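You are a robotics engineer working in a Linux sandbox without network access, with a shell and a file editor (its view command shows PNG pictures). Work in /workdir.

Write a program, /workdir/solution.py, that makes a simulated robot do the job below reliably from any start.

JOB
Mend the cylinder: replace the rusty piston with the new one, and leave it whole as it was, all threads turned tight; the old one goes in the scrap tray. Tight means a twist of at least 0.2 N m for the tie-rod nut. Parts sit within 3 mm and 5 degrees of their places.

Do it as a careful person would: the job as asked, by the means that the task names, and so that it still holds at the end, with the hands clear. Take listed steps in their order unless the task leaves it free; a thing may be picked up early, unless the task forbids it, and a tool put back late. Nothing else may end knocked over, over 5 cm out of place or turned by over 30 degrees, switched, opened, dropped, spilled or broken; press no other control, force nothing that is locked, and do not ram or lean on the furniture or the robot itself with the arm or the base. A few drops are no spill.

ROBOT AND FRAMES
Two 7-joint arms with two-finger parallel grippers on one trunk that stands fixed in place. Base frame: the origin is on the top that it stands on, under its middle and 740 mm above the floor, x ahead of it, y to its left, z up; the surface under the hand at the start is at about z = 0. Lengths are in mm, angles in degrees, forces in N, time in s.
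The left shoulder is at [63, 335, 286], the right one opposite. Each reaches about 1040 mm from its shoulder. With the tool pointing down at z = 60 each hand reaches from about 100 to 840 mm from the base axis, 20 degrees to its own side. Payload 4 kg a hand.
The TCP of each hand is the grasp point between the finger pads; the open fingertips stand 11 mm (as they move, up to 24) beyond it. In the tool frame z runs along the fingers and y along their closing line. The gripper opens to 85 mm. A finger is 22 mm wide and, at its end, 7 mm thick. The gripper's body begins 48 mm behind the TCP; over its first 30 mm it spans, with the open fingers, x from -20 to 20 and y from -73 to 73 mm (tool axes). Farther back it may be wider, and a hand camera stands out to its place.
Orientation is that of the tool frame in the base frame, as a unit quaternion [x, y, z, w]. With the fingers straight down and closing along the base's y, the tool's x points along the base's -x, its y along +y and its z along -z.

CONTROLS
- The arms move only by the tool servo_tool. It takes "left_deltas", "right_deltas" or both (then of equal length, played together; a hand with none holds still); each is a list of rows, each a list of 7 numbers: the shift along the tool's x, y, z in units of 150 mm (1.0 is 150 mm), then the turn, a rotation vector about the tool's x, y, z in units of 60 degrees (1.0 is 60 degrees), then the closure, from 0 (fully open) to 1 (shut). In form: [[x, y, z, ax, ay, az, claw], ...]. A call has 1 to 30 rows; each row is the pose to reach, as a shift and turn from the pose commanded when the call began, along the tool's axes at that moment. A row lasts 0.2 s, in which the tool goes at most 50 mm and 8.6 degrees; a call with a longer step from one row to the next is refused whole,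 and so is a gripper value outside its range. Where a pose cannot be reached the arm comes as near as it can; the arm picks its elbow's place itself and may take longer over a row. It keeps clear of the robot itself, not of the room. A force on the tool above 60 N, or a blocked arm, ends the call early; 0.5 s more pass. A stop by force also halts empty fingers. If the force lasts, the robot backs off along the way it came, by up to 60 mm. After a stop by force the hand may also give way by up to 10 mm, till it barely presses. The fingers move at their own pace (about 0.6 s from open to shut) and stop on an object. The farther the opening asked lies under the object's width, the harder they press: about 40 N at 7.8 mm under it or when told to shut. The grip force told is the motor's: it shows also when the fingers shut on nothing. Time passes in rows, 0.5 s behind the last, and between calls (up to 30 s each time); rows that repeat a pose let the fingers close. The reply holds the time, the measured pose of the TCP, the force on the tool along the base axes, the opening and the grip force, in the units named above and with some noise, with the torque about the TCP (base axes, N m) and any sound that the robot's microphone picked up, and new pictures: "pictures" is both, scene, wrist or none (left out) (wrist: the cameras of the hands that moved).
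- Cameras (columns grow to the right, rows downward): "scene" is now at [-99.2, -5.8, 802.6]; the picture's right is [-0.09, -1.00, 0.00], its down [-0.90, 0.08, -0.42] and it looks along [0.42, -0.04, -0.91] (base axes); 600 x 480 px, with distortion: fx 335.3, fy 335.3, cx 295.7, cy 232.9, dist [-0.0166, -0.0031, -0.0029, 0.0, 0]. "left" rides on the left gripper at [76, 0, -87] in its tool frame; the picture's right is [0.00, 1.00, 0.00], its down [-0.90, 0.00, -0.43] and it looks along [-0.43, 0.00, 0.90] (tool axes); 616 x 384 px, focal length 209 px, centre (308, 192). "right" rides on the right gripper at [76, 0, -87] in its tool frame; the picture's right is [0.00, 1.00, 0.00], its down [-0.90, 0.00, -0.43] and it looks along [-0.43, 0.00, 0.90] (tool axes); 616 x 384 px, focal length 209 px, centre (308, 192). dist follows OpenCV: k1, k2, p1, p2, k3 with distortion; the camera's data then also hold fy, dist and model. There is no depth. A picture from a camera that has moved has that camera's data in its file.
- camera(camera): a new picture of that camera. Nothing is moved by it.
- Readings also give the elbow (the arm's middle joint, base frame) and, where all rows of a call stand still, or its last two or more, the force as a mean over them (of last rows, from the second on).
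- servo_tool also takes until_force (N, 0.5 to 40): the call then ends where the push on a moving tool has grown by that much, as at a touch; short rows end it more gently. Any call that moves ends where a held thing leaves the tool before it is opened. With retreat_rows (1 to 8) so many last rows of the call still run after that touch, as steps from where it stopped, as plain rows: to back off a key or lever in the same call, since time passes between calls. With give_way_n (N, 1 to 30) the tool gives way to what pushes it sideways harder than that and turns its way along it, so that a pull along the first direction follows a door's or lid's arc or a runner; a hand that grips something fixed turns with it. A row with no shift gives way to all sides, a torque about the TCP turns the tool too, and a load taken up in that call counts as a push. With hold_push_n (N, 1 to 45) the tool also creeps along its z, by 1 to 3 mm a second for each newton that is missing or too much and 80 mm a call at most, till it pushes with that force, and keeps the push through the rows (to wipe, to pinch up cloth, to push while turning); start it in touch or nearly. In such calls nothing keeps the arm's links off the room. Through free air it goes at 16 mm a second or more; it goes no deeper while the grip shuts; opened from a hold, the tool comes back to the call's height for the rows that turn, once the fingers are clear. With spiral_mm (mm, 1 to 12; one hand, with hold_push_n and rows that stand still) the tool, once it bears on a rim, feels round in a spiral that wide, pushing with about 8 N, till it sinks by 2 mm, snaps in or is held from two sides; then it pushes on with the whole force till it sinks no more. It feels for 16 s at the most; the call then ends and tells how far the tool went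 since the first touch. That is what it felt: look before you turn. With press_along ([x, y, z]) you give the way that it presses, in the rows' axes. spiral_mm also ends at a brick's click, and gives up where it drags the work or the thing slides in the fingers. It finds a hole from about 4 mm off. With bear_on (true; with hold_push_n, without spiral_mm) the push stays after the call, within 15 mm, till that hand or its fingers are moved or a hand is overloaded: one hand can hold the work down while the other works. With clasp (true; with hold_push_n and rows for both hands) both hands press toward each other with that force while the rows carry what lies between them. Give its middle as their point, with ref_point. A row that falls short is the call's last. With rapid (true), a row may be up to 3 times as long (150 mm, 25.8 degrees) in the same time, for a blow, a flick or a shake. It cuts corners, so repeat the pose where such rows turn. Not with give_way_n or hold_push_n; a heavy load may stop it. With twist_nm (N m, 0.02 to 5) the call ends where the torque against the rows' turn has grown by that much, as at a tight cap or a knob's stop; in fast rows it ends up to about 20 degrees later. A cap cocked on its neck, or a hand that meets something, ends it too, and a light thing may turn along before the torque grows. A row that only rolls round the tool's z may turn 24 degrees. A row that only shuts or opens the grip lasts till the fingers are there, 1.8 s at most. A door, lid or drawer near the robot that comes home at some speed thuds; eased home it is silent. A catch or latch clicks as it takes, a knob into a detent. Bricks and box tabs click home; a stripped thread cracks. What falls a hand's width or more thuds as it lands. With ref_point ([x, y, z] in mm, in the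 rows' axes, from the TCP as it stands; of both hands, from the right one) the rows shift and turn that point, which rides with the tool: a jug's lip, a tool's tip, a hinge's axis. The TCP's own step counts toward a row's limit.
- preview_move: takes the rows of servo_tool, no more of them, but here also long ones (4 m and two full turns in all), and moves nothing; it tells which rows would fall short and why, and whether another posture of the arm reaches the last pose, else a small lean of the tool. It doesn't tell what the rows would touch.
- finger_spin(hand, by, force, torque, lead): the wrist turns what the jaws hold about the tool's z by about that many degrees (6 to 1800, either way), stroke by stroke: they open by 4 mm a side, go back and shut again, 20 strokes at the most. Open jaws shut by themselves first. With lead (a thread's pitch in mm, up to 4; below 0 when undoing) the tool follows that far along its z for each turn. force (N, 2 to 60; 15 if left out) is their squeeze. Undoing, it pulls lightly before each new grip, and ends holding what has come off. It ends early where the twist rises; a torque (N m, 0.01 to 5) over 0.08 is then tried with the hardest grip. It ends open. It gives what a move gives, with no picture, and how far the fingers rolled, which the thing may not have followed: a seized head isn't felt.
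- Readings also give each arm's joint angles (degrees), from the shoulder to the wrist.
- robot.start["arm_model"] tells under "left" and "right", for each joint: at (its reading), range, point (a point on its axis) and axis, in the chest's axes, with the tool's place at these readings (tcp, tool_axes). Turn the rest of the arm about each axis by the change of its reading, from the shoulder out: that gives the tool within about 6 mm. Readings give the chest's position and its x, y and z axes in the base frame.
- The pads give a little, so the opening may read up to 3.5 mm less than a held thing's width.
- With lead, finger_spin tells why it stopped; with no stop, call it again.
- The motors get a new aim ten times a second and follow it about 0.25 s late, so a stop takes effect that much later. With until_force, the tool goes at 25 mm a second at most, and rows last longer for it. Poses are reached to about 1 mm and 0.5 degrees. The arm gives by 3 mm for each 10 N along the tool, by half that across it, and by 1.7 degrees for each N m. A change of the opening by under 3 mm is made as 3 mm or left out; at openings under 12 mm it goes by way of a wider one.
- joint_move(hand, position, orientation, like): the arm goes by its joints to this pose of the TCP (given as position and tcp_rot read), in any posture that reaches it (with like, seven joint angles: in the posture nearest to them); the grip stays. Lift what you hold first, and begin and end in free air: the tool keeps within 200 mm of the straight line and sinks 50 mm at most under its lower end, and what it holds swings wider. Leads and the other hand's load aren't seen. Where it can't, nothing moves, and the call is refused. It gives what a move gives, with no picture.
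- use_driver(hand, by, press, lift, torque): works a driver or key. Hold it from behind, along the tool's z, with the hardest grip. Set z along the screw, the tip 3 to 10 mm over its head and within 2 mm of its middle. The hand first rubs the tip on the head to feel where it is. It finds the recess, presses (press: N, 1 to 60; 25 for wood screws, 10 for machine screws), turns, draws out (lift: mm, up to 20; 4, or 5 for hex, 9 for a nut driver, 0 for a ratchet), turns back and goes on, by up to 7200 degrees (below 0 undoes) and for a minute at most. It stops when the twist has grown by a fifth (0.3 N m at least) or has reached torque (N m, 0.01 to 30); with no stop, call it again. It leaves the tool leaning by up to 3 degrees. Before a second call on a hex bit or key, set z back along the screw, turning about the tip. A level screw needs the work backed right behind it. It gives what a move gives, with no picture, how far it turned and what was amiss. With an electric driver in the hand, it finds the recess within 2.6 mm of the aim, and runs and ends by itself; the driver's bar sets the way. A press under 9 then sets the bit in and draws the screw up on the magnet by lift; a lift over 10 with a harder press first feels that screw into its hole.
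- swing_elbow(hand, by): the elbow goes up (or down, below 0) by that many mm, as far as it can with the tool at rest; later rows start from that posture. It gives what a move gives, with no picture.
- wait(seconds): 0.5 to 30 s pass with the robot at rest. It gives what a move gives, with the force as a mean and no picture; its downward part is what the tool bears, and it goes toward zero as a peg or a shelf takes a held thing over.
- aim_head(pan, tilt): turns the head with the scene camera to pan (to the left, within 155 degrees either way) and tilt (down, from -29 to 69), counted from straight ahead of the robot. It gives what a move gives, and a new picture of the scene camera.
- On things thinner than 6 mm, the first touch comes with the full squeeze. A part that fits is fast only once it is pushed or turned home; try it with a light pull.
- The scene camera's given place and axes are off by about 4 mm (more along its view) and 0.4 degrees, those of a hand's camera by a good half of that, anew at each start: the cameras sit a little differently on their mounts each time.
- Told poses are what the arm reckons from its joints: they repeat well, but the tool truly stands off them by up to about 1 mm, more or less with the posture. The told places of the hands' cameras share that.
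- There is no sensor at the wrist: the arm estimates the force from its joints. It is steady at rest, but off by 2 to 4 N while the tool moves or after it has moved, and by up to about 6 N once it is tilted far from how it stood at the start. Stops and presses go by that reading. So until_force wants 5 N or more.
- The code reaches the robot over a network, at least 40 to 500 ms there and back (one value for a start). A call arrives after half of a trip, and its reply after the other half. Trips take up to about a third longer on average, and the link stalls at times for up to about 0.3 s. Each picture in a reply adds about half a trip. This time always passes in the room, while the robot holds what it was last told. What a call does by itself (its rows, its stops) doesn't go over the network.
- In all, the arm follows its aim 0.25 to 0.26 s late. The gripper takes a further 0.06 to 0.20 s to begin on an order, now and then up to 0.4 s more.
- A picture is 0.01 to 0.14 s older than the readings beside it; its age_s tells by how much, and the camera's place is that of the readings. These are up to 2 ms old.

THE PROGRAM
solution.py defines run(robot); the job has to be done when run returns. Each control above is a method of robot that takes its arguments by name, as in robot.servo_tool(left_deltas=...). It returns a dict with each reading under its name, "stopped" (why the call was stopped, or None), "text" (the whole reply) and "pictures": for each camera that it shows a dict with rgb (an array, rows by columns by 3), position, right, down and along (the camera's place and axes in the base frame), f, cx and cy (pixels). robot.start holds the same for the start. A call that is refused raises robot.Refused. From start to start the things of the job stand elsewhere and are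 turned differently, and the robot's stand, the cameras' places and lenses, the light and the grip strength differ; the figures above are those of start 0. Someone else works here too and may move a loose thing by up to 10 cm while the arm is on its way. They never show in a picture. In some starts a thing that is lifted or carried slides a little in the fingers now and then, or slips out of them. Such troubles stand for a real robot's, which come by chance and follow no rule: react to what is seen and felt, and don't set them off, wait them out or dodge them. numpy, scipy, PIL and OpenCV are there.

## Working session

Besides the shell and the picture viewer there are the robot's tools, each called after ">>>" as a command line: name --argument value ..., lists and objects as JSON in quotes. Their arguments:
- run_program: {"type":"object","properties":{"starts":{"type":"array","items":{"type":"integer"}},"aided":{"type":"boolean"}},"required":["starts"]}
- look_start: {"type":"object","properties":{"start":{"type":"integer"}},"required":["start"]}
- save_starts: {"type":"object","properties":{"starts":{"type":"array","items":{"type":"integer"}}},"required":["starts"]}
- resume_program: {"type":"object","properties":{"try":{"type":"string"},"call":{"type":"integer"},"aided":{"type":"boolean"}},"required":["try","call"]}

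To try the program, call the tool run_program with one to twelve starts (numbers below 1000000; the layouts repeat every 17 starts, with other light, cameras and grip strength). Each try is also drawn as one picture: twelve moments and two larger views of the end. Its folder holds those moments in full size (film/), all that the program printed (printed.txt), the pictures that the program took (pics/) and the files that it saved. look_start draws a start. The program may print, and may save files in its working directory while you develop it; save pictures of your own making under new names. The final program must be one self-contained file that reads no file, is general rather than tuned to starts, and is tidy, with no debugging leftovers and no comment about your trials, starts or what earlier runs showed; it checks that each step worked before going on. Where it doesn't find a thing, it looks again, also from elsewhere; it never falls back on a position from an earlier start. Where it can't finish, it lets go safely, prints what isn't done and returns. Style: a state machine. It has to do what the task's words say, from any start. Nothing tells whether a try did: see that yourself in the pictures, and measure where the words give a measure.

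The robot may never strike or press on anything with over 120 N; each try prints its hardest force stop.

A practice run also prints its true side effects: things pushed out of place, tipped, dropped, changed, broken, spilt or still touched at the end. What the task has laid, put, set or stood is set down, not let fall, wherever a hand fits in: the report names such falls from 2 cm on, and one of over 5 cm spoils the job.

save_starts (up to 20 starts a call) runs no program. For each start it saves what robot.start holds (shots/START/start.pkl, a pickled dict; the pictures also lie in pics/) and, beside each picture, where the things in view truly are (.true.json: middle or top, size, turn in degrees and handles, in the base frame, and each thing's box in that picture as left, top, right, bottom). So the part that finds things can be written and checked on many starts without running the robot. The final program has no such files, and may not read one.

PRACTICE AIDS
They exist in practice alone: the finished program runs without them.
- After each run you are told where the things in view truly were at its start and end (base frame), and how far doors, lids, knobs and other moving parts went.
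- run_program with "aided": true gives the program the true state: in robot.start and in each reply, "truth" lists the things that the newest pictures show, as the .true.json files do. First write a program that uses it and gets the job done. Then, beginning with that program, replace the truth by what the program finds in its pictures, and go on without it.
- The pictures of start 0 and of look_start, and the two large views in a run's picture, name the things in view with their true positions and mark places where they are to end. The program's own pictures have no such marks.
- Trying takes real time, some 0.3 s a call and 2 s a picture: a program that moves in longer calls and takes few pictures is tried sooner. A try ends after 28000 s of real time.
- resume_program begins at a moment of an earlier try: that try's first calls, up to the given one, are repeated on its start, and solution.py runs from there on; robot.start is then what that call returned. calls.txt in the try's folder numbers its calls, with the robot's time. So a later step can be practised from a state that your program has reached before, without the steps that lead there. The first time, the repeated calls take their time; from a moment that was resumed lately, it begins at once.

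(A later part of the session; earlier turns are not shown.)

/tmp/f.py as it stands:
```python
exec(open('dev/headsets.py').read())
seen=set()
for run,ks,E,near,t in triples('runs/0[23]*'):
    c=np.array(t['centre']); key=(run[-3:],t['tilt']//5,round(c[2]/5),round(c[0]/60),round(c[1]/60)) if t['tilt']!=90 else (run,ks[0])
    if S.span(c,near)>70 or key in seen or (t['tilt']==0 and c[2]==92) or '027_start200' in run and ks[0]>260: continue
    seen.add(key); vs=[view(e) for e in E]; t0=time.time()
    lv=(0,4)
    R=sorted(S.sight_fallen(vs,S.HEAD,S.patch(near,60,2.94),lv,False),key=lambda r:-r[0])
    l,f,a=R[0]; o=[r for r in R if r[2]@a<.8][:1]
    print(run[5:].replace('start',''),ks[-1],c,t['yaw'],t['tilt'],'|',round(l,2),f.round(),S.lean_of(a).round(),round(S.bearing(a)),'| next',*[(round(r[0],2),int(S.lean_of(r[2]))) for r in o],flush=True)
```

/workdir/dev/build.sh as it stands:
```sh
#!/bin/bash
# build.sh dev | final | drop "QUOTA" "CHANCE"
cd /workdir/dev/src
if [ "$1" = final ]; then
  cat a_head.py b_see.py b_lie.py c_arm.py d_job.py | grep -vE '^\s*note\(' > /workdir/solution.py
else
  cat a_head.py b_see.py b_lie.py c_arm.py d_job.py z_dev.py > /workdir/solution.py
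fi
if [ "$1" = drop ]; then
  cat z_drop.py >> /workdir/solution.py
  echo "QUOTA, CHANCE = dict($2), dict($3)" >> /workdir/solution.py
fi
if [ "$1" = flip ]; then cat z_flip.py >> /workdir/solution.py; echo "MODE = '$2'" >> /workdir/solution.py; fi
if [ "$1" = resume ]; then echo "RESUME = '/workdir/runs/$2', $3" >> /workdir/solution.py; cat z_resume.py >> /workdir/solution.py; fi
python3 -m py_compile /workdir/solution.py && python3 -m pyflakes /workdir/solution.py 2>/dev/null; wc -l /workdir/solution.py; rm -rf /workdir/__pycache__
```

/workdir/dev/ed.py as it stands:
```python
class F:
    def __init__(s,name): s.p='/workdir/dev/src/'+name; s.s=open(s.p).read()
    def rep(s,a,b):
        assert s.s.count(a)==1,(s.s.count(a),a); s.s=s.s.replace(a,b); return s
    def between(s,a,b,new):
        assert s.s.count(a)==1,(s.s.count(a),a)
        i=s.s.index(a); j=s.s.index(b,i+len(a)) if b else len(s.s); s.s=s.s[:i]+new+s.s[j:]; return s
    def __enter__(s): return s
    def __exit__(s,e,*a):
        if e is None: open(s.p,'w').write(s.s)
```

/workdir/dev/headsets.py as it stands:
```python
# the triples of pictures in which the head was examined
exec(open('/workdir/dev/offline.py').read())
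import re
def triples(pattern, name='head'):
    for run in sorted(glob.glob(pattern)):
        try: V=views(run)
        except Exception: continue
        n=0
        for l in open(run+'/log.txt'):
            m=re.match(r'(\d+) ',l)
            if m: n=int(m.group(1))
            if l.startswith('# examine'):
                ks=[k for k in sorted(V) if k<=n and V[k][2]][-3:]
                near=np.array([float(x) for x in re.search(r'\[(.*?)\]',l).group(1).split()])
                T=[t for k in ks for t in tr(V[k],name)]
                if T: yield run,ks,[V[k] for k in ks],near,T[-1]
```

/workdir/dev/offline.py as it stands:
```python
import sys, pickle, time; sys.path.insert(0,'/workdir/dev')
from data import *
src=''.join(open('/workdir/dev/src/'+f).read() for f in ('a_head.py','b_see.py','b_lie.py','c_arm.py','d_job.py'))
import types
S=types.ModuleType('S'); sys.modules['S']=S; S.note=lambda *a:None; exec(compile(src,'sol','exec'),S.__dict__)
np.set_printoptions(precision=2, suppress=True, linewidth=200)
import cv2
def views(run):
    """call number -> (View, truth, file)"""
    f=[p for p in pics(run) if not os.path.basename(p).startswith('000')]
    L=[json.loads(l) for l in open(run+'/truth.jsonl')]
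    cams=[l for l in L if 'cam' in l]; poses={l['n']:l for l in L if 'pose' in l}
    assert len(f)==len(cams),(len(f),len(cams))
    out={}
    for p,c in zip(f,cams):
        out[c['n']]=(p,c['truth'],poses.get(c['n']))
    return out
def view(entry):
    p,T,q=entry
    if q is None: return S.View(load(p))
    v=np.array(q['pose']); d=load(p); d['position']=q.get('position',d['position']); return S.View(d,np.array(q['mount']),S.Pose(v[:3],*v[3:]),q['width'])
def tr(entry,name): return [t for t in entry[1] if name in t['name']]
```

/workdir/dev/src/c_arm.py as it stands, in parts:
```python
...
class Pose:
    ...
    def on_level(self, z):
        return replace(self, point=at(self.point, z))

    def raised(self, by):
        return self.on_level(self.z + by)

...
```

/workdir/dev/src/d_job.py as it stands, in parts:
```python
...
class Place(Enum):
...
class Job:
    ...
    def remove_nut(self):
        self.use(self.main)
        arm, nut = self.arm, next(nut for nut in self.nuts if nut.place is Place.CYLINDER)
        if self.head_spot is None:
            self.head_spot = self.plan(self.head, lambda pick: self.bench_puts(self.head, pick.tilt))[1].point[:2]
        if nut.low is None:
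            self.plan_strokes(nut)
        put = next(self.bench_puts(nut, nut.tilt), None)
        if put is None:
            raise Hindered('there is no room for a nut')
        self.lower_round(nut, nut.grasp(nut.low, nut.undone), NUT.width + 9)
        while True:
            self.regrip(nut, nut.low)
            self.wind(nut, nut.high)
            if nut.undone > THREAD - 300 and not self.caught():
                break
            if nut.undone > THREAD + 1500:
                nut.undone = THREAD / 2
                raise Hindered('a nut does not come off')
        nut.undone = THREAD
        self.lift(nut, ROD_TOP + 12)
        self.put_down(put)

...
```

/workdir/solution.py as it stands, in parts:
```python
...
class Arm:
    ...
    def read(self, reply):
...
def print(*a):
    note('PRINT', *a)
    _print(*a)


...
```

```bash
cd /workdir; cat dev/src/a_head.py dev/src/c_arm.py
```

```text
"""Mends an air cylinder: takes off the four nuts and the head, puts the rusty piston in the scrap
tray, fits the new one, and puts the head and the nuts back.

Lengths are in mm and angles in degrees, in the robot's base frame; the bench top is z = 0.
"""
from contextlib import suppress
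from dataclasses import dataclass, replace
from enum import Enum, auto
from functools import cache
from itertools import combinations, product

import cv2
import numpy as np
from scipy import ndimage
from scipy.optimize import least_squares
from scipy.spatial.transform import Rotation


@dataclass(frozen=True)
class Kind:
    """The measures of a part; heights count from its foot."""
    radius: float       # of its outline from above
    height: float
    width: float        # where it is gripped
    grip: float         # height at which it is gripped
    seat: float         # z of its foot when it is fitted
    drums: tuple        # its round sections, as (from, to, radius)
    bore: float         # radius of the hole through them
    leans: tuple        # angles off the upright at which it tends to come to rest
    poises: tuple       # heights at which it is gripped to be stood up again, the best first
    turns: tuple        # by which the hand can stand it up, the best first
    perch: tuple        # the levels between which it can lodge on the cylinder


NUT = Kind(radius=13, height=28, width=25, grip=21, seat=94, drums=((0, 17, 7.5), (17, 28, 12.4)),
           bore=4.1, leans=(0, 74, 90, 180), poises=(22,), turns=(94, 76), perch=(88, 104))
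HEAD = Kind(radius=60, height=36, width=32, grip=31.5, seat=74, drums=((4, 20, 42), (20, 36, 16)),
            bore=8.3, leans=(0, 25, 90, 180), poises=(37,), turns=(94,), perch=(74, 134))
PISTON = Kind(radius=31, height=100, width=16, grip=67, seat=30, drums=((0, 24, 30.5), (24, 100, 8)),
              bore=0, leans=(0, 85, 107), poises=(50, 82), turns=(94, 76), perch=(30, 80))
# The head when it is upside down: it is taken by its port, and swings down from there as it is lifted.
PORT = Kind(radius=50, height=84, width=16, grip=99, seat=0, drums=((0, 84, 28),),
            bore=0, leans=(90,), poises=(99,), turns=(60, 40), perch=())
NUT_BORE, NUT_RIM = 4.1, 12.3
PLATE_Z, PORT_Z, HOLE, GLAND = 20., 12., 4.5, 16.
DISC_Z, DISC = 24., 30.3
ROD_SPACING, ROD_TOP, PITCH = 62., 104., 1.25
TRAY_FLOOR, TRAY_RIM = 4., 30.

PINCH = 13.             # from the TCP to the part of the pads that holds things
TIPS = 11.              # and from there to the tips of the shut fingers
SHOULDER_Z, UPPER_ARM, FOREARM, WRIST = 286., 421., 314., 309.5 + PINCH
MAST = [((-30., 0.), 70., 100.), ((-40., 0.), 25., 800.)]     # as columns of (place, radius, top)
LEEWAY = 12.            # between a hand and the rest of the robot
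TILTS = (0, -12, 12, -22, 22, -32, 32)
STEEP_TILTS = (-38, 45, 62)     # for standing a part up
ROLLS = (0, -40, 40, -80, 80, -120, 120, -160, 160)
CARRY = 148.            # level of a carried part's foot
TRAVEL = 170.           # level of the empty hand's pads
PARKED = np.array([280., 540., 390.])   # place of the left hand when it is out of the way
WIDE = 66.              # opening with which the hand's camera looks round
TALLEST = 280.          # of the things on the bench
THREAD = 2200.          # turn of a nut from its seat to the end of the thread
SEATED = 60.            # turn off its seat within which a nut may already be tight
TIGHT = .3              # N m that a nut has to withstand: more than is asked, as the reading is noisy
MOST_STEPS, MOST_FAILURES = 200, 15


class Hindered(Exception):
    """A step did not work."""


class OutOfReach(Hindered):
    """The arm at work has no way to move a part."""

    def __init__(self, part):
        super().__init__(f'the {part.name} is out of reach')
        self.part = part


class Dropped(Exception):
    """The part has left the fingers."""


def wrap(angle, period=360.):
    return (angle + period / 2) % period - period / 2


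def bearing(v):
    return float(np.degrees(np.arctan2(v[1], v[0])))


def unit(angle):
    a = np.radians(angle)
    return np.stack([np.cos(a), np.sin(a)], -1)


def turned(v, angle):
    return v[0] * unit(angle) + v[1] * unit(angle + 90)


def span(a, b):
    return np.linalg.norm(np.asarray(a)[..., :2] - np.asarray(b)[..., :2], axis=-1)


def at(xy, z):
    xy = np.asarray(xy, float)[..., :2]
    return np.concatenate([xy, np.broadcast_to(z, xy.shape[:-1])[..., None]], -1)


def patch(centre, half, pitch):
    steps = np.arange(-half, half + 1, pitch)
    return np.asarray(centre)[:2] + np.stack(np.meshgrid(steps, steps), -1).reshape(-1, 2)


def corners(centre, turn):
    """The places of the four tie rods, crosswise."""
    return np.asarray(centre)[:2] + ROD_SPACING / np.sqrt(2) * unit(turn + np.array([45, 225, 135, 315]))


# ---------------------------------------------------------------- the arms

FLIP = np.diag([1., -1., -1.])


@dataclass(frozen=True)
class Pose:
    """Where the pads pinch, the bearing on which the hand's camera stands out, the hand's lean about
    its closing line (the camera rises with it) and that line's cant off the level."""
    point: np.ndarray
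    heading: float
    tilt: float = 0.
    cant: float = 0.

    @property
    def axes(self):
        return Rotation.from_euler('ZXY', [self.heading, self.cant, -self.tilt], degrees=True).as_matrix() @ FLIP

    @property
    def tcp(self):
        return self.point - PINCH * self.axes[:, 2]

    @property
    def z(self):
        return float(self.point[2])

    @property
    def values(self):
        return np.r_[self.point, self.heading, self.tilt, self.cant]

    def on_level(self, z):
        return replace(self, point=at(self.point, z))

    def raised(self, by):
        return self.on_level(self.z + by)

    def towards(self, other, share):
        values = self.values + share * (other.values - self.values)
        return Pose(values[:3], *values[3:])

    def hand_balls(self, opening):
        """Centres and radii of balls that hold the fingers, the camera and the wrist."""
        half = opening / 2
        balls = [(76, 0, -95, 25), (51, 0, -120, 46), (0, 0, -92, 56), *[(0, 0, -z, 48) for z in range(140, 330, 45)]]
        for side in (-1, 1):
            balls += [(0, side * (half + 2), 13, 11), (0, side * (half + 5), -12, 14),
                      (0, side * (half / 2 + 27), -45, 22)]
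        balls = np.array(balls, float)
        return self.tcp + balls[:, :3] @ self.axes.T, balls[:, 3]

    def gaps(self, opening, columns):
        """The distances from the hand to upright columns of (place, radius, top)."""
        centres, radii = self.hand_balls(opening)
        return np.array([(np.hypot((span(centres, xy) - radius).clip(0), (centres[:, 2] - top).clip(0)) - radii).min()
                         for xy, radius, top in columns])


def line(start, end, step=35., turn=7.5):
    """Poses at even steps from start, which is left out, to end."""
    change = end.values - start.values
    count = int(max(1, np.ceil(np.linalg.norm(change[:3]) / step), np.ceil(np.linalg.norm(change[3:]) / turn)))
    return [start.towards(end, k / count) for k in range(1, count + 1)]


class Arm:
    """One arm. pose is where it is measured to be, aim where it was last told to be."""

    def __init__(self, robot, name):
        self.robot, self.name = robot, name
        self.side = 1 if name == 'left' else -1
        self.base = np.array(robot.start['arm_model'][name]['point'][0][:2], float)
        other = self.base * (1, -1)
        self.body = [(self.base, 60., 310.), (other, 60., 310.), (other, 42., 700.), *MAST]
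        self.mount, self.glare, self.load = np.zeros(6), 0., None
        self.read(robot.start)
        self.aim, self.opening = self.pose, min(self.width, 85.)
        self.camera = (robot.start['pictures'][name]['position'] - self.pose.tcp) @ self.pose.axes

    def read(self, reply):
        axes = Rotation.from_quat(reply[self.name + '_tcp_rot']).as_matrix()
        point = np.array(reply[self.name + '_position'], float) + PINCH * axes[:, 2]
        heading, cant, lean = Rotation.from_matrix(axes @ FLIP).as_euler('ZXY', degrees=True)
        self.joints = reply[self.name + '_joint angles']
        expected = self.azimuth(point) - self.side * self.joints[6]
        self.pose = Pose(point, expected + wrap(heading - expected), -lean, cant)
        self.width = reply[self.name + '_grip_width']

    def azimuth(self, point):
        return bearing(np.asarray(point)[:2] - self.base)

    def rolled(self, point, roll=0., tilt=0.):
        """The pose at a point with the wrist so far from the middle of its range."""
        return Pose(np.array(point, float), self.azimuth(point) + roll, tilt)

    def roll_of(self, pose):
        return pose.heading - self.azimuth(pose.point)

    def shoulder_to_wrist(self, pose):
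        return pose.point - WRIST * pose.axes[:, 2] - at(self.base, SHOULDER_Z)

    def reaches(self, pose, opening=45., leeway=LEEWAY):
        return (254 < np.linalg.norm(self.shoulder_to_wrist(pose)) < 720
                and pose.gaps(opening, self.body).min() > leeway)

    def reaches_down(self, pose, top, opening, leeway=LEEWAY):
        """Whether the hand can come straight down to a pose from a level."""
        return abs(self.roll_of(pose)) <= 185 and all(self.reaches(pose.on_level(z), opening, leeway)
                                                      for z in np.linspace(pose.z, top, 3))

    def skirted(self, pose, opening, leeway=LEEWAY):
        """The pose, moved sideways until the hand is clear of the rest of the robot."""
        for _ in range(8):
            gaps = pose.gaps(opening, self.body)
            if gaps.min() > leeway - .5:
                break
            away = unit(bearing(pose.point[:2] - self.body[gaps.argmin()][0]))
            pose = replace(pose, point=pose.point + at(away * (leeway - gaps.min()), 0))
        return pose

    def arc(self, start, end, opening, step, turn):
        """Poses from start to end on a way that swings round the arm's base and skirts the robot."""
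        def polar(pose):
            return np.array([span(pose.point, self.base), self.azimuth(pose.point), *pose.values[2:]])

        a, b = polar(start), polar(end)
        out, swing, rise = (b - a)[:3]
        length = np.linalg.norm([out, np.radians(swing) * max(a[0], b[0]), rise])
        count = int(max(1, np.ceil(length / step), np.ceil(np.linalg.norm((b - a)[3:]) / turn)))
        poses = [Pose(at(self.base + radius * unit(azimuth), z), *angles)
                 for radius, azimuth, z, *angles in np.linspace(a, b, count + 1)[1:-1]]
        if span(start.point, end.point) > 20 or abs(b[3] - a[3]) > 20:
            poses = [self.skirted(pose, opening) for pose in poses]
        return [pose for before, after in zip([start] + poses, poses + [end])
                for pose in line(before, after, 1.3 * step, 1.01 * turn)]

    def rows(self, origin, steps):
        tcp, axes, rows, before = origin.tcp, origin.axes, [], np.zeros(3)
        for pose, opening in steps:
            turn = Rotation.from_matrix(axes.T @ pose.axes).as_rotvec(degrees=True)
            other_way = turn * (1 - 360 / max(np.linalg.norm(turn), 1e-6))
            before = turn = min(turn, other_way, key=lambda t: np.linalg.norm(t - before))
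            rows.append(np.r_[(pose.tcp - tcp) @ axes / 150, turn / 60, np.clip(1 - opening / 85, 0, 1)].tolist())
        return rows

    def route(self, goals, opening, step, turn):
        return [pose for start, goal in zip([self.pose, *goals], goals)
                for pose in self.arc(start, goal, opening, step, turn)]

    def can(self, goals, opening):
        """Whether the robot expects to get through these poses."""
        poses = self.route(goals, opening, 70, 15)
        steps = [(pose, opening) for pose in poses[::-1 - len(poses) // 31][::-1]]
        try:
            reply = self.robot.preview_move(**{self.name + '_deltas': self.rows(self.pose, steps)})
        except self.robot.Refused:
            return False
        return 'would fall short' not in reply['text']

    def play(self, steps, **options):
        """Runs steps of (pose, opening) on from the aim. Gives whether a touch or a twist stopped it."""
        for first in range(0, len(steps), 30):
            batch = steps[first:first + 30]
            reply = self.robot.servo_tool(**{self.name + '_deltas': self.rows(self.aim, batch)}, **options)
            self.read(reply)
            self.aim, self.opening = batch[-1]
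            stopped = reply['stopped']
            short = 'out of reach' in reply['text'] and np.linalg.norm(self.pose.values - self.aim.values) > 4
            if stopped or short:
                self.aim = self.pose
            if 'left the tool' in (stopped or '') or (self.load and self.width < self.load - 6):
                self.load = None
                raise Dropped('the part has slipped out of the fingers')
            if short or (stopped and not options):
                raise Hindered(stopped or 'the arm falls short')
            if stopped:
                return True
        return False

    def move(self, *goals, opening=None):
        """Goes through free air from where the hand is, by way of each goal."""
        self.aim = self.pose
        poses, opening = [self.pose], self.opening if opening is None else opening
        for goal in goals:
            if np.abs(goal.values - poses[-1].values).max() > 1 or goal is goals[-1]:
                poses += self.arc(poses[-1], goal, opening, 35, 7.5) + [goal] * (goal is not goals[-1])
        self.play([(pose, opening) for pose in poses[1:]])
        if np.linalg.norm(self.pose.point - goals[-1].point) > 15:
            raise Hindered('the hand did not arrive')

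    def overhead(self, pose):
        """An upright pose above all things on the bench, as near to another as the arm gets up there."""
        reach = np.clip(span(pose.point, self.base), 320, 480)
        point = at(self.base + reach * unit(self.azimuth(pose.point)), TALLEST + 20)
        return self.skirted(Pose(point, pose.heading), 85)

    def way(self, goal, level):
        """Up to a level, across, and down to the goal. A parked hand stays high until it is near."""
        first = self.overhead(goal) if self.pose.z > PARKED[2] - 20 else self.pose.on_level(max(level, self.pose.z))
        return [first, goal.on_level(max(level, goal.z)), goal]

    def settle(self, goal, within=.6):
        """Trims the aim until the hand is measured to be at the goal."""
        for _ in range(6):
            error = np.abs(self.pose.values - goal.values)
            if np.linalg.norm(error[:2]) < within and error[2] < 1.5 and error[3:].max() < .5:
                break
            self.aim = goal.towards(self.pose, 1. if error.max() > 1.5 else .5)
            self.play([(pose, self.opening) for pose in line(self.aim, goal)])
        self.aim = goal

    def slide(self, z, step=20., **options):
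        """Goes straight up or down to a level, keeping the trim."""
        return self.play([(pose, self.opening) for pose in line(self.aim, self.aim.on_level(z), step)], **options)

    def rise(self, z):
        """Goes up to a level, giving the rest of the robot more room if that is in the way."""
        try:
            self.slide(max(z, self.aim.z))
        except Hindered:
            aside = self.skirted(self.pose, self.width, 2 * LEEWAY)
            self.move(aside, aside.on_level(max(z, aside.z)))

    def feel(self, z, step=2., force=7.):
        """Goes straight to a level, unless the hand meets something first. Gives whether it did."""
        return self.slide(z, step, until_force=force)

    def grip(self, opening):
        self.load = None
        self.play([(self.aim, opening)] * 2)

    def look(self):
        picture = self.robot.camera(camera=self.name)['pictures'][self.name]
        return View(dict(picture, position=self.pose.tcp + self.pose.axes @ self.camera),
                    self.mount, self.pose, self.width)

    def straighten(self):
        """Brings the elbow back over the line from the shoulder to the wrist, with the hand high up."""
        pose, reach = self.pose, self.shoulder_to_wrist(self.pose)
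        far = min(np.linalg.norm(reach), UPPER_ARM + FOREARM - 1)
        elbow = 180 - np.degrees(np.arccos((UPPER_ARM ** 2 + FOREARM ** 2 - far ** 2) / (2 * UPPER_ARM * FOREARM)))
        shoulder = (90 - bearing([np.hypot(*reach[:2]), reach[2]])
                    - np.degrees(np.arccos((UPPER_ARM ** 2 + far ** 2 - FOREARM ** 2) / (2 * UPPER_ARM * far))))
        like = [-self.side * bearing(reach), shoulder, 0, elbow, 0, 180 - shoulder - elbow,
                -self.side * self.roll_of(pose)]
        try:
            self.read(self.robot.joint_move(
                hand=self.name, position=[float(x) for x in pose.tcp], like=[float(x) for x in like],
                orientation=[float(x) for x in Rotation.from_matrix(pose.axes).as_quat()]))
        except self.robot.Refused:
            pass
        self.aim = self.pose

    def park(self):
        """Goes up and out to its own side, from where its camera overlooks the bench."""
        goal = Pose(PARKED * (1, self.side, 1), 0.)
        if np.abs(goal.values - self.pose.values).max() > 5:
            way = [self.pose.on_level(max(TALLEST + 20, self.pose.z)), goal]
            self.move(*(way if self.can(way, 85) else [self.overhead(self.pose), goal]), opening=85)
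            self.straighten()
```

```bash
cd /workdir; cat dev/ways.py; ls runs | tail -30; cat dev/nt.sh
```

```text
from offline import *
import re, glob
class R:
    def __init__(s): 
        s.start=pickle.load(open('/workdir/shots/0/start.pkl','rb'))
def job_of(run):
    V=views(run); log=open(run+'/log.txt').read().split('\n')
    job=S.Job(R())
    keys=sorted(V)[:4]; vs=[view(V[k]) for k in keys]
    m=re.search(r'# calibrated \[(.*?)\] \[(.*?)\]', '\n'.join(log))
    vs[3].remounted(np.array(m[1].split(),float))
    job.centre=np.array(m[2].split(),float)
    job.tray=next(t for t in map(S.tray_outline,vs) if t is not None)
    first=[(job.centre,62.,130.),(job.centre,90.,15.),(S.piston_guesses(vs[:3])[0],41.,100.)]
    job.surveys=[S.Survey(v,job.centre,first,job.tray) for v in vs]
    return job,log
if __name__=='__main__':
  for run in sorted(sum([glob.glob('/workdir/runs/'+p) for p in sys.argv[1:]],[])):
    job,log=job_of(run); last={}; out=[]; state=''
    for l in log:
        if 'STATE' in l: state=l.split()[-1]
        m=re.match(r'(\d+) t\S+ (servo|joint) ([lr]) .* p (\S+) (\S+) (\S+) h(\S+) t(\S+) c\S+ F (\S+) (\S+) (\S+) Mz \S+ w (\S+) (\S+) q.* (-?\d+)  ?',l)
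        if not m: continue
        arm=job.arms[m[3]=='r']; p=np.array(m.groups()[3:6],float)
        q7=float(re.search(r' q((?: -?\d+){7})',l)[1].split()[-1])
        exp=arm.azimuth(p)-arm.side*q7
        pose=S.Pose(p,exp+S.wrap(float(m[7])-exp),float(m[8])); w=float(m[12]); held=float(m[13])>20
        a=last.get(m[3]); last[m[3]]=pose
        if a is None or min(a.z,pose.z)<160 or max(a.z,pose.z)>280 or not held: continue
        way=arm.arc(a,pose,w,50,15)
        lee=min(job.leeway(x,w) for x in way); l0=job.leeway(a,w)
        if lee<min(0,l0-5): out.append(f'{m[1]}:{state[:10]} t{pose.tilt:.0f} {lee:.0f}({l0:.0f})')
    print(os.path.basename(run), int(run.split('start')[1])%17, ' | '.join(out),flush=True)
041_start298
041_start300
041_start302
041_start308
041_start319
041_start325
042_start319
043_start326
043_start327
043_start328
043_start332
043_start334
043_start336
043_start342
043_start353
044_start326
045_start327
046_start336
047_start326
048_start220
049_start359
049_start360
049_start361
049_start362
049_start365
049_start366
049_start368
049_start370
049_start371
049_start387
#!/bin/bash
# nt.sh run [from to] : notes with call numbers
awk -v a=${2:-0} -v b=${3:-99999} '/^[0-9]/{n=$1} /^#/&&n>=a&&n<=b{print n,$0}' $1/log.txt | sed -E 's/ # / /; s/(\.[0-9]{2})[0-9]+/\1/g; s/np.float64//g; s/array//g; s/<Place\.([A-Z]*): [0-9]>/\1/g; s/  */ /g; s/\[ /[/g; s/\. / /g; s/\.\]/]/g; s/\.,/,/g' | cut -c1-${W:-200}
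```

```bash
cd /workdir; cat dev/src/z_dev.py | head -120
```

```text
# ---------------------------------------------------------------- development only
import json as _json, traceback as _tb
np.set_printoptions(precision=2, suppress=True, linewidth=250)
_log = open('log.txt', 'w', buffering=1)
_print = print


def note(*a):
    if not a: return
    _print('#', *[round(float(x), 2) if isinstance(x, float) else str(x).replace('\n', '') for x in a], file=_log)


def print(*a):
    note('PRINT', *a)
    _print(*a)


class _Proxy:
    def __init__(s, robot):
        s.r, s.start, s.Refused, s.n, s.hand, s.truth = robot, robot.start, robot.Refused, 0, 'left', open('truth.jsonl', 'w', buffering=1)

    def __getattr__(s, name):
        def call(**kw):
            s.n += 1
            s.hand = kw.get('hand') or next((k[:-7] for k in kw if k.endswith('_deltas')), s.hand)
            if kw.get('camera') in ('left', 'right'): s.hand = kw['camera']
            rows = kw.get(s.hand + '_deltas')
            args = ' '.join(f'{k}={v}' for k, v in kw.items() if not k.endswith('_deltas') and k not in ('position', 'orientation', 'like', 'hand'))
            if rows: args += f' n={len(rows)} o={85 * (1 - rows[-1][6]):.0f}'
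            try:
                r = getattr(s.r, name)(**kw)
            except s.Refused as e:
                _print(s.n, name, args, 'REFUSED', e, file=_log); raise
            h = s.hand
            extra = ' | '.join(l for l in r['text'].split('\n') if not l.startswith(('time_s', 'left_', 'right_', 'chest', 'head pan', h + ' joints allow', 'stopped')))
            if name == 'preview_move':
                _print(s.n, 'preview', h[0], args, ('SHORT ' + extra[:150]) if 'would fall short' in r['text'] else 'ok', file=_log)
            elif name == 'camera' or h + '_position' not in r:
                _print(s.n, name, args, file=_log)
            else:
                A = Rotation.from_quat(r[h + '_tcp_rot']).as_matrix()
                p = np.array(r[h + '_position']) + PINCH * A[:, 2]
                e = Rotation.from_matrix(A @ FLIP).as_euler('ZXY', degrees=True)
                _print(s.n, f"t{r['time_s']}", name[:5], h[0], args, 'p %.1f %.1f %.1f h%.1f t%.1f c%.1f' % (*p, e[0], -e[2], e[1]), 'F', *r[h + '_ft_force'], 'Mz', r[h + '_moment'][2],
                       'w', r[h + '_grip_width'], r[h + '_grip_force'], 'q', *[int(q) for q in r[h + '_joint angles']], (r['stopped'] or '')[:40], extra[:200], file=_log)
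            if r.get('pictures'):
                T = [t for t in r.get('truth', []) if any(k in t['name'] for k in ('nut', 'head', 'piston', 'tray'))]
                _print(_json.dumps(dict(n=s.n, cam=list(r['pictures']), truth=T)), file=s.truth)
                if T: _print('  T', '; '.join('%s %s y%s t%s' % (t['name'].replace('tie-rod ', '').replace('cylinder ', '').replace(' piston', ''), ','.join('%g' % x for x in t.get('centre', t.get('top'))), t.get('yaw'), t.get('tilt')) for t in T), file=_log)
            return r
        return call


_run, _look = run, Arm.look


def _logged_look(self):
    view = _look(self)
    _print(_json.dumps(dict(n=self.robot.n, pose=self.pose.values.tolist(), width=self.width, mount=list(self.mount), position=list(view.picture['position']))), file=self.robot.truth)
    return view


Arm.look = _logged_look


def run(robot):
    try:
        _run(_Proxy(robot))
    except Exception:
        note(_tb.format_exc().replace('\n', ' || '))
        _print(_tb.format_exc()[-600:])


def _yaws(job):
    r = job.robot.camera(camera=job.arm.name)
    out = []
    for nut in job.nuts:
        T = [t for t in r.get('truth', []) if 'nut' in t['name'] and span(t['centre'], nut.rod) < 5]
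        out.append(T[0].get('yaw') if T else None)
    return out


_inspect, _fit_nut = Job.inspect, Job.fit_nut


def _fit_nut_logged(self):
    _fit_nut(self)
    if min(n.tightened for n in self.nuts) >= 1 and len({n.tightened for n in self.nuts}) == 1 and 'truth' in self.robot.start:
        self.look_from(self.centre, TRAVEL + 20)
        note('yaws', *_yaws(self))


def _inspect_checked(self):
    if 'truth' in self.robot.start and not getattr(self, 'spun', False):
        self.spun = True
        arm = self.arm
        for nut in self.nuts:
            self.lower_round(nut, nut.grasp(nut.high, 0), NUT.width + 9)
            self.close_on(nut)
            self.wind(nut, nut.high - 80)
            nut.undone = 0
            arm.grip(NUT.width + 9)
            arm.slide(TRAVEL)
        self.look_from(self.centre, TRAVEL + 20)
        note('spun', *_yaws(self))
    _inspect(self)


Job.inspect, Job.fit_nut = _inspect_checked, _fit_nut_logged


# ---- snapshots, to resume from
import pickle as _pickle, os as _os
_search = Job.search
RESUME = None


def _search_saved(self):
```

```bash
cd /workdir/dev; ls ../runs | grep -E '^0(3[5-9]|4[01])' | tr '\n' ' '; echo; timeout 550 python3 ways.py '03[7-9]_*' '04[01]_*' 2>&1 | awk 'NF>2' | cut -c1-260
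```

```text
035_start240 035_start241 035_start242 035_start243 035_start244 035_start245 035_start246 035_start247 035_start248 035_start249 035_start250 035_start251 036_start252 036_start253 036_start254 036_start255 036_start256 036_start257 036_start258 036_start259 036_start260 036_start264 036_start268 036_start274 037_start0 038_start253 039_start0 039_start244 040_start275 040_start276 040_start277 040_start278 040_start279 040_start280 040_start281 040_start282 040_start283 040_start284 040_start285 040_start291 041_start292 041_start294 041_start298 041_start300 041_start302 041_start308 041_start319 041_start325 
038_start253 15 256:FIT_PISTON t-0 -6(13)
040_start277 5 319:FIT_NUT t-0 -10(20) | 503:RETRIEVE t-12 -4(27)
040_start280 8 203:REMOVE_NUT t0 -12(71) | 497:FIT_NUT t0 -12(14)
040_start283 11 201:REMOVE_NUT t0 -26(56)
040_start285 13 70:REMOVE_NUT t0 -56(-16) | 115:REMOVE_NUT t0 -47(53) | 159:REMOVE_NUT t0 -56(38) | 304:FIT_NUT t-0 -56(17) | 358:FIT_NUT t0 -47(15) | 413:FIT_NUT t-0 -33(23)
041_start294 5 264:RETRIEVE t-32 -12(73)
041_start300 11 162:RETRIEVE t0 -56(-45) | 730:FIT_NUT t-0 -7(31)
041_start319 13 100:RETRIEVE t0 -4(9) | 173:RETRIEVE t-18 -46(4) | 236:RETRIEVE t-12 -38(0) | 275:RETRIEVE t-0 -18(20)
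```

```bash
cd /workdir/dev/src; for f in a_head b_see b_lie c_arm d_job; do echo "== $f"; head -4 $f.py | cat -A | cut -c1-90; echo ...; tail -3 $f.py | cat -A | cut -c1-90; done
```

```text
== a_head
"""Mends an air cylinder: takes off the four nuts and the head, puts the rusty piston in t
tray, fits the new one, and puts the head and the nuts back.$
$
Lengths are in mm and angles in degrees, in the robot's base frame; the bench top is z = 0
...
    """The places of the four tie rods, crosswise."""$
    return np.asarray(centre)[:2] + ROD_SPACING / np.sqrt(2) * unit(turn + np.array([45, 2
$
== b_see
$
# ---------------------------------------------------------------- pictures$
$
def contrast(a, b):$
...
    fit = least_squares(misfit, np.r_[np.zeros(6), centre, turn], loss='soft_l1', f_scale=
    return fit.x[:6], fit.x[6:8], float(fit.x[8]), .15 * float(np.sqrt(np.mean(fit.fun[:-6
$
== b_lie
$
$
# ---------------------------------------------------------------- things that have fallen
$
...
    blue = sum(contrast(colours[..., 2], colours[..., 0]).clip(0) * seen$
               for colours, seen in (view.sample(ring) for view in views))$
    return sides[ndimage.gaussian_filter1d(blue.mean(1), 2, mode='wrap').argmax()]$
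== c_arm
$
# ---------------------------------------------------------------- the arms$
$
FLIP = np.diag([1., -1., -1.])$
...
            way = [self.pose.on_level(max(TALLEST + 20, self.pose.z)), goal]$
            self.move(*(way if self.can(way, 85) else [self.overhead(self.pose), goal]), o
            self.straighten()$
== d_job
$
# ---------------------------------------------------------------- the bench and the parts
$
class Place(Enum):$
...
$
def run(robot):$
    Job(robot).run()$
```

```bash
cd /workdir/dev; cp -r src src_bak6; python3 - <<'E'
import re
for i,f in enumerate(['a_head','b_see','b_lie','c_arm','d_job']):
    p=f'/workdir/dev/src/{f}.py'; s=open(p).read().strip('\n')+'\n'
    open(p,'w').write(('\n\n' if i else '')+s)
E
./build.sh final; cd /workdir; python3 - <<'E'
import ast,re
src=open('/workdir/solution.py').read(); t=ast.parse(src)
print('long lines',[i+1 for i,l in enumerate(src.split('\n')) if len(l)>120])
print('trailing ws',[i+1 for i,l in enumerate(src.split('\n')) if l!=l.rstrip()])
print('3 blanks',src.count('\n\n\n\n'))
names=set()
for n in ast.walk(t):
    if isinstance(n,(ast.FunctionDef,ast.ClassDef)): names.add(n.name)
    elif isinstance(n,(ast.Import,ast.ImportFrom)): names|={a.asname or a.name for a in n.names}
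    elif isinstance(n,ast.Name) and isinstance(n.ctx,ast.Store): names.add(n.id)
    elif isinstance(n,ast.Attribute) and isinstance(n.ctx,ast.Store): names.add(n.attr)
    elif isinstance(n,ast.arg): names.add(n.arg)
print('once',[n for n in sorted(names) if len(re.findall(r'\b'+n+r'\b',src))<2])
for fn in ast.walk(t):
    if isinstance(fn,ast.FunctionDef):
        st={n.id for n in ast.walk(fn) if isinstance(n,ast.Name) and isinstance(n.ctx,ast.Store)}|{a.arg for a in fn.args.args}
        ld={n.id for n in ast.walk(fn) if isinstance(n,ast.Name) and isinstance(n.ctx,ast.Load)}
        u=st-ld-{'_','self'}
        if u: print(fn.name,u)
print(re.findall(r'.*(?:\bnote\(|truth|open\(|start\d|trial|debug).*',src))
E
```

```text
1752 /workdir/solution.py
long lines []
trailing ws []
3 blanks 0
once ['fit_head', 'fit_nut', 'fit_piston', 'inspect', 'measure', 'raised', 'remove_head', 'remove_nut', 'retrieve', 'scrap_piston', 'search']
remove_nut {'arm'}
[]
```

```bash
cd /workdir; cat dev/src/b_see.py
```

```text
# ---------------------------------------------------------------- pictures

def contrast(a, b):
    return (a - b) / (a + b + 8)


def redness(rgb):
    r, g, b = np.moveaxis(rgb, -1, 0)
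    return (contrast(r, g) > .2) & (contrast(r, g) > 1.5 * contrast(g, b))


def yellowness(rgb):
    r, g, b = np.moveaxis(rgb, -1, 0)
    return (contrast(g, b) > .31) & (abs(contrast(r, g) - .06) < .055)


def balanced(rgb):
    """The picture with its colour cast taken out: its greyish parts become grey."""
    logs = np.log(cv2.blur(rgb, (5, 5))[::4, ::4].reshape(-1, 3) + 1)
    tints = logs - logs.mean(1, keepdims=True)
    lit = (logs.mean(1) > np.log(70)) & (logs.max(1) < np.log(240))
    cast = np.zeros(3, np.float32)
    for tolerance in (.4, .2, .12):
        greyish = lit & (np.ptp(tints - cast, axis=1) < tolerance)
        if greyish.sum() > 200:
            cast = np.median(tints[greyish], 0)
    return rgb * np.exp(-cast)


class View:
    """A picture with its camera's geometry, and the hand that hides a part of it."""

    def __init__(self, picture, mount=(0.,) * 6, pose=None, opening=0.):
        self.picture, self.pose, self.opening = picture, pose, opening
        self.rgb = balanced(np.asarray(picture['rgb'], np.float32))
        self.focal = np.array([picture['f'], picture.get('fy', picture['f'])], float)
        self.middle = np.array([picture['cx'], picture['cy']], float) - .5
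        self.dist = picture['dist'] if 'dist' in picture else [0.] * 5
        self.remounted(mount)

    def remounted(self, mount):
        """Shifts and turns the camera from its told place, in its own axes."""
        axes = np.array([self.picture[key] for key in ('right', 'down', 'along')], float).T
        self.origin = np.array(self.picture['position'], float) + axes @ mount[:3]
        self.axes = axes @ Rotation.from_rotvec(mount[3:], degrees=True).as_matrix()
        return self

    def project(self, points):
        c = (np.asarray(points, float) - self.origin) @ self.axes
        depth = np.maximum(c[..., 2], 1e-3)
        x, y = np.clip(c[..., 0] / depth, -2, 2), np.clip(c[..., 1] / depth, -2, 2)
        k1, k2, p1, p2, k3 = self.dist
        rr = x * x + y * y
        gain = 1 + rr * (k1 + rr * (k2 + rr * k3))
        return np.stack([x * gain + 2 * p1 * x * y + p2 * (rr + 2 * x * x),
                         y * gain + p1 * (rr + 2 * y * y) + 2 * p2 * x * y], -1) * self.focal + self.middle

    def pixel_size(self, point):
        return max(float((np.asarray(point) - self.origin) @ self.axes[:, 2]), 50.) / self.focal[0]

    def sample(self, points):
        """The colours at a two-dimensional array of points, and which of them can be seen."""
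        uv = self.project(points).astype(np.float32)
        inside = ((uv > 0) & (uv < np.array(self.rgb.shape[1::-1]) - 1)).all(-1)
        colours = cv2.remap(self.rgb, uv[..., 0], uv[..., 1], cv2.INTER_CUBIC, borderMode=cv2.BORDER_REPLICATE)
        return np.maximum(colours, 1.), inside & ~self.behind_fingers(points)

    def behind_fingers(self, points):
        if self.pose is None:
            return np.zeros(points.shape[:-1], bool)
        tcp, axes = self.pose.tcp, self.pose.axes
        eye, ends = (self.origin - tcp) @ axes, (points - tcp) @ axes
        share = (eye[0] - 11) / np.maximum(eye[0] - ends[..., 0], 1e-3)
        _, y, z = np.moveaxis(eye + share[..., None] * (ends - eye), -1, 0)
        return (share < 1) & (z < 26) & ((abs(y) > self.opening / 2) | (z < -35))


class Plan:
    """A picture redrawn as seen from above on the level z."""

    def __init__(self, view, centre, z, half, pitch=None):
        self.pitch = pitch or .8 * view.pixel_size(at(centre, z))
        self.xy = np.stack(self.grid(half), -1) + np.asarray(centre)[:2]
        self.rgb, self.seen = view.sample(at(self.xy, z))
        self.grey = self.rgb.mean(-1)
        smooth = cv2.GaussianBlur(np.log(self.rgb + 12), (0, 0), .7)
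        self.slopes = np.gradient(smooth, axis=0), np.gradient(smooth, axis=1)

    def grid(self, half):
        count = int(half / self.pitch) + 2
        steps = np.arange(-count, count + 1) * self.pitch
        return np.meshgrid(steps, steps, indexing='ij')

    def mean(self, image, outer, inner=-1.):
        """The mean of an image over a disc or an annulus round each point."""
        r = np.hypot(*self.grid(outer))
        kernel = ((r <= outer) & (r > inner)).astype(np.float32)
        return cv2.filter2D(image.astype(np.float32), -1, kernel / kernel.sum())

    def plain(self):
        gx, gy = self.slopes
        return self.seen & (np.hypot(gx.mean(-1), gy.mean(-1)) < .035)

    def circle(self, radius):
        """How much of a circle's edge, from -1 to 1, lies round each point."""
        gx, gy = self.slopes
        xx, yy, xy = (gx * gx).mean(-1), (gy * gy).mean(-1), (gx * gy).mean(-1)
        weight = self.seen / (xx + yy + .025 ** 2)
        x, y = self.grid(radius)
        ring = np.exp(-((np.hypot(x, y) - radius) / self.pitch) ** 2)
        turn = 2 * np.arctan2(y, x)
        return (cv2.filter2D((xx - yy) * weight, -1, ring * np.cos(turn) / ring.sum())
                + cv2.filter2D(2 * xy * weight, -1, ring * np.sin(turn) / ring.sum()))

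    def peaks(self, score, least, apart, most):
        score, found = np.where(self.seen, score, -9.), []
        while len(found) < most and score.max() >= least:
            best = np.unravel_index(score.argmax(), score.shape)
            found.append((float(score[best]), self.xy[best]))
            score[span(self.xy, self.xy[best]) < apart] = -9.
        return found

    def best_square(self, score):
        """The place and turn at which the tie rods' pattern scores best, by its weaker two corners."""
        best = (-1., None, None)
        for turn in np.arange(0, 90, 1.5):
            shifted = [ndimage.shift(score, -c / self.pitch, order=1) for c in corners((0, 0), turn)]
            fit = np.sort(shifted, 0)[:2].mean(0)
            where = np.unravel_index(fit.argmax(), fit.shape)
            if fit[where] > best[0]:
                best = (float(fit[where]), self.xy[where], float(turn))
        return best


DARK, LIGHT, NOT_RED = np.full(3, 1 / 3), np.full(3, -1 / 3), np.array([1., -1., 0.])


def fit_circle(view, centre, radius, inside=None, reach=1.5):
    """Fits a level circle to the edges near it; inside weighs the colours by how they rise outward.
    Gives the centre, the radius and the share of the circle that was found."""
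    centre, size, rays = np.array(centre, float), radius, unit(np.arange(0, 360, 7.5))
    pixel = view.pixel_size(centre)
    for width in (reach + pixel, 1.5 * pixel, 1.2 * pixel):
        radii = size + np.arange(-width - pixel, width + pixel, pixel / 6)
        colours, seen = view.sample(at(centre[:2] + rays[:, None] * radii[:, None], centre[2]))
        slope = 6 * ndimage.gaussian_filter1d(colours, 3, axis=1, order=1)
        slope = np.sqrt((slope ** 2).mean(-1)) if inside is None else slope @ inside
        best = (slope * np.exp(-.5 * ((radii - size) / width) ** 2)).argmax(1)
        best = np.where(abs(np.arange(len(radii)) - best[:, None]) <= 4, slope, -np.inf).argmax(1)
        sharp = seen.all(1) & (slope[np.arange(len(rays)), best] > 3) & (best > 1) & (best < len(radii) - 2)
        if sharp.sum() < 10:
            return centre, size, 0.
        terms, edges = np.c_[rays, np.ones(len(rays))][sharp], radii[best][sharp] - radius
        step = np.array([0, 0, size - radius])
        for scale in (4, 2, 1, .5, .35, .35):
            weighted = terms.T / (1 + ((terms @ step - edges) / (scale * pixel)) ** 2) ** 2
            step = np.linalg.solve(weighted @ terms + np.diag([.01, .01, .5]), weighted @ edges)
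        centre[:2] += step[:2]
        size = radius + step[2]
    return centre, size, float((abs(terms @ step - edges) < .5 * pixel).sum() / len(rays))


# ---------------------------------------------------------------- finding things

def bench_plan(view, z, pitch=3.):
    return Plan(view, (230, 0), z, 600, pitch)


def within_reach(xy):
    return (xy[..., 0] > -60) & (xy[..., 0] < 520) & (abs(xy[..., 1]) < 560)


def cylinder_guesses(view):
    """Red patches of the head's size that do not lie on white paper, the likeliest first."""
    plan = bench_plan(view, HEAD.seat + PLATE_Z)
    red = redness(plan.rgb) & plan.seen
    paper = plan.grey > 1.45 * np.median(plan.grey[within_reach(plan.xy) & plan.plain()])
    score = plan.mean(red, 45) - 2 * plan.mean(red, 110, 70) - plan.mean(paper, 100, 60)
    return [xy for _, xy in plan.peaks(score * within_reach(plan.xy), .1, 80, 3)]


def piston_guesses(views):
    """Pale discs on a plain ground, the likeliest first."""
    found = []
    for view in views:
        plan = bench_plan(view, DISC_Z, 2.5)
        pale = np.clip(3 * plan.mean(plan.rgb.min(-1), 26) / plan.mean(plan.grey, 62, 44) - 2, 0, 1)
        score = plan.circle(DISC) * pale * np.sqrt(plan.mean(plan.plain(), 62, 44).clip(0))
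        found += plan.peaks(score * within_reach(plan.xy), .3, 30, 3)
    return [xy for _, xy in sorted(found, key=lambda f: -f[0])]


def bare_bench(view, near):
    """A plan of the bench and the mask of where nothing stands on it."""
    plan = bench_plan(view, 0)
    known = plan.plain() & (span(plan.xy, near) < 200) & ~yellowness(plan.rgb)
    ratio = np.log(plan.rgb / np.median(plan.rgb[known], 0))
    alike = plan.plain() & (abs(ratio.mean(-1)) < .33) & (np.ptp(ratio, axis=-1) < .2)
    alike = ndimage.binary_opening(ndimage.median_filter(alike, 3), iterations=3)
    labels, _ = ndimage.label(alike)
    return plan, np.isin(labels, labels[alike & known])


def tray_outline(view):
    """The corners of what shows of the yellow tray, or None."""
    plan = bench_plan(view, TRAY_RIM)
    yellow = ndimage.binary_opening(yellowness(plan.rgb) & plan.seen & within_reach(plan.xy), iterations=2)
    labels, count = ndimage.label(ndimage.binary_dilation(yellow, iterations=3))
    areas = ndimage.sum(yellow, labels, np.arange(1, count + 1)) * plan.pitch ** 2
    if count == 0 or areas.max() < 9000:
        return None
    return cv2.boxPoints(cv2.minAreaRect(plan.xy[yellow & (labels == areas.argmax() + 1)].astype(np.float32)))


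def depth_inside(box, xy):
    """How far points lie inside a rectangle with these corners; below 0 outside it."""
    sides = np.diff(box[:3], axis=0)
    lengths = np.linalg.norm(sides, axis=1)
    inside = lengths / 2 - abs((xy[..., :2] - box.mean(0)) @ sides.T / lengths)
    return inside.min(-1).clip(0) - np.linalg.norm(inside.clip(None, 0), axis=-1)


def nut_score(plan):
    pale = plan.rgb.min(-1)
    bore = contrast(plan.mean(pale, 10.5, 6), plan.mean(pale, 3))
    grey = plan.mean(pale, 10.5, 6) > .6 * plan.mean(plan.rgb.max(-1), 10.5, 6)
    return grey * np.clip(3 * bore, 0, 1) * (plan.circle(NUT_BORE) + plan.circle(NUT_RIM)) / 2


def sight_nuts(view, near, foot, reach):
    """The places of the upright nuts whose feet are on this level."""
    plan, found = Plan(view, near, foot + NUT.height, reach + 15), []
    for _, rough in plan.peaks(nut_score(plan), .4, 20, 6):
        bore, _, bore_share = fit_circle(view, at(rough, foot + NUT.height), NUT_BORE, DARK)
        rim, size, rim_share = fit_circle(view, bore, NUT_RIM)
        if bore_share > .55 and rim_share > .33 and abs(size - NUT_RIM) < .9 and span(rim, bore) < 2:
            found.append(bore[:2])
    return found


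def sight_pistons(view, near, foot, reach, rusty):
    """The places of the upright pistons of this colour whose feet are on this level."""
    plan, found = Plan(view, near, foot + DISC_Z, reach + 35), []
    for _, rough in plan.peaks(plan.circle(DISC), .4, 8, 4):
        centre, size, share = fit_circle(view, at(rough, foot + DISC_Z), DISC, None if rusty else LIGHT, 2.)
        r, _, b = np.median(plan.rgb[span(plan.xy, centre) < 25], 0)
        if share > .55 and abs(size - DISC) < 1.2 and (contrast(r, b) > .1) == rusty:
            found.append((share, centre[:2]))
    return [xy for _, xy in sorted(found, key=lambda f: -f[0])][:1]


def port_bearing(views, centre, turn, foot):
    """The side of the head on which the blue collar of its port shows, or None."""
    sides, blue = turn + 90. * np.arange(4), np.zeros(4)
    out, across = np.meshgrid(np.arange(45, 61), np.arange(-11, 12))
    for view in views:
        for k, side in enumerate(sides):
            xy = centre[:2] + out[..., None] * unit(side) + across[..., None] * unit(side + 90)
            colours, seen = view.sample(at(xy, foot + PORT_Z))
            blue[k] += np.sort((contrast(colours[..., 2], colours[..., 0]) * seen).ravel())[-12:].mean()
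    second, first = np.sort(blue)[-2:] / len(views)
    return float(wrap(sides[blue.argmax()])) if first > .07 and first > 1.6 * second else None


def sight_head(view, near, foot, reach):
    """The place of the head, right way up with its foot on this level, and its port's bearing; or None."""
    z = foot + PLATE_Z
    plan = Plan(view, near, z, reach + 45, 2.)
    for _, rough in plan.peaks(plan.mean(redness(plan.rgb) & plan.seen, 45), .35, 70, 3):
        close = Plan(view, rough, z, 70, 1.)
        red = (close.rgb[..., 0] - close.rgb[..., 1]).clip(0)
        hollow = contrast(close.mean(red, 9, 6), close.mean(red, 3)).clip(0, 1)
        _, centre, turn = close.best_square(hollow * close.circle(HOLE).clip(0))
        fits = [fit_circle(view, at(c, z), HOLE, NOT_RED, 2.) for c in corners(centre, turn)]
        holes, model = np.array([f[0][:2] for f in fits]), corners((0, 0), turn)
        centre = holes.mean(0)
        x, y = (holes - centre).T
        turn += np.degrees((model[:, 0] * y - model[:, 1] * x).sum() / (model ** 2).sum())
        gland, _, share = fit_circle(view, at(centre, foot + HEAD.height), GLAND)
        port = port_bearing([view], centre, turn, foot)
        if (min(f[2] for f in fits) > .4 and span(holes, corners(centre, turn)).max() < 1.2
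                and share > .5 and span(gland, centre) < 1.5 and port is not None):
            return centre, port
    return None


def sight_hold(view, kind):
    """How far the marks on a held part show from where they belong, along and across the hand; or None."""
    marks = {NUT: [((0, 0), NUT.height, NUT_BORE, DARK)],
             PISTON: [((0, 0), DISC_Z, DISC, None)],
             HEAD: [((ROD_SPACING / 2, side * ROD_SPACING / 2), PLATE_Z, HOLE, NOT_RED) for side in (-1, 1)]}
    pose, offsets = view.pose, []
    for mark, height, radius, inside in marks[kind]:
        place = pose.point + at(turned(mark, pose.heading), height - kind.grip)
        centre, size, share = fit_circle(view, place, radius, inside, 3.)
        if share < .22 or abs(size - radius) > 1.5:
            return None
        offsets.append(turned(centre - place, -pose.heading))
    return np.array(offsets)


def sight_tie_nuts(view, near):
    """The cylinder's place and turn by the four nuts on it, or None."""
    plan = Plan(view, near, NUT.seat + NUT.height, 90)
    score, centre, turn = plan.best_square(nut_score(plan))
    return (centre, turn) if score > .35 else None


def calibrate(views, centre, turn):
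    """The hand camera's true mount and the cylinder's place, from the nuts as seen from several sides.
    Gives the mount, the centre, the turn and the misfit in pixels."""
    top, sightings = NUT.seat + NUT.height, []
    for view in views:
        plan = Plan(view, centre, top, 70)
        score = plan.circle(NUT_BORE).clip(0) + plan.circle(NUT_RIM).clip(0)
        score = sum(ndimage.shift(score, -c / plan.pitch, order=1) for c in corners((0, 0), turn))
        for _, middle in plan.peaks(score * (span(plan.xy, centre) < 9), 1., 1, 1):
            for index, rough in enumerate(corners(middle, turn)):
                bore, size, share = fit_circle(view, at(rough, top), NUT_BORE, DARK)
                if share > .6 and abs(size - NUT_BORE) < .8:
                    sightings.append((view, index, view.project(bore)))
    if len(sightings) < 9:
        raise Hindered('the nuts are not seen well enough')

    def misfit(x):
        nuts = at(corners(x[6:8], x[8]), top)
        errors = [view.remounted(x[:6]).project(nuts[index]) - pixel for view, index, pixel in sightings]
        return np.r_[np.concatenate(errors) / .15, x[:3] / 2.5, x[3:6] / .25]

    fit = least_squares(misfit, np.r_[np.zeros(6), centre, turn], loss='soft_l1', f_scale=2.)
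    return fit.x[:6], fit.x[6:8], float(fit.x[8]), .15 * float(np.sqrt(np.mean(fit.fun[:-6] ** 2)))
```

```bash
cd /workdir/dev; grep -n "raised" src/*.py | cut -c1-140; python3 - <<'E'
exec(open('/workdir/dev/ed.py').read())
with F('c_arm.py') as f:
    f.rep('''    def raised(self, by):
        return self.on_level(self.z + by)

''','')
with F('d_job.py') as f:
    f.rep("arm, nut = self.arm, next(nut for nut in self.nuts if nut.place is Place.CYLINDER)","nut = next(nut for nut in self.nuts if nut.place is Place.CYLINDER)")
E
./build.sh final; grep -n "raised" ../solution.py; sed -n '/def remove_nut/,/def remove_head/p' ../solution.py; md5sum ../solution.py
```

```text
src/c_arm.py:36:    def raised(self, by):
1749 /workdir/solution.py
    def remove_nut(self):
        self.use(self.main)
        nut = next(nut for nut in self.nuts if nut.place is Place.CYLINDER)
        if self.head_spot is None:
            self.head_spot = self.plan(self.head, lambda pick: self.bench_puts(self.head, pick.tilt))[1].point[:2]
        if nut.low is None:
            self.plan_strokes(nut)
        put = next(self.bench_puts(nut, nut.tilt), None)
        if put is None:
            raise Hindered('there is no room for a nut')
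        self.lower_round(nut, nut.grasp(nut.low, nut.undone), NUT.width + 9)
        while True:
            self.regrip(nut, nut.low)
            self.wind(nut, nut.high)
            if nut.undone > THREAD - 300 and not self.caught():
                break
            if nut.undone > THREAD + 1500:
                nut.undone = THREAD / 2
                raise Hindered('a nut does not come off')
        nut.undone = THREAD
        self.lift(nut, ROD_TOP + 12)
        self.put_down(put)

    def remove_head(self):
fee38fe45b77ea015b242b61321e1c82  ../solution.py
```

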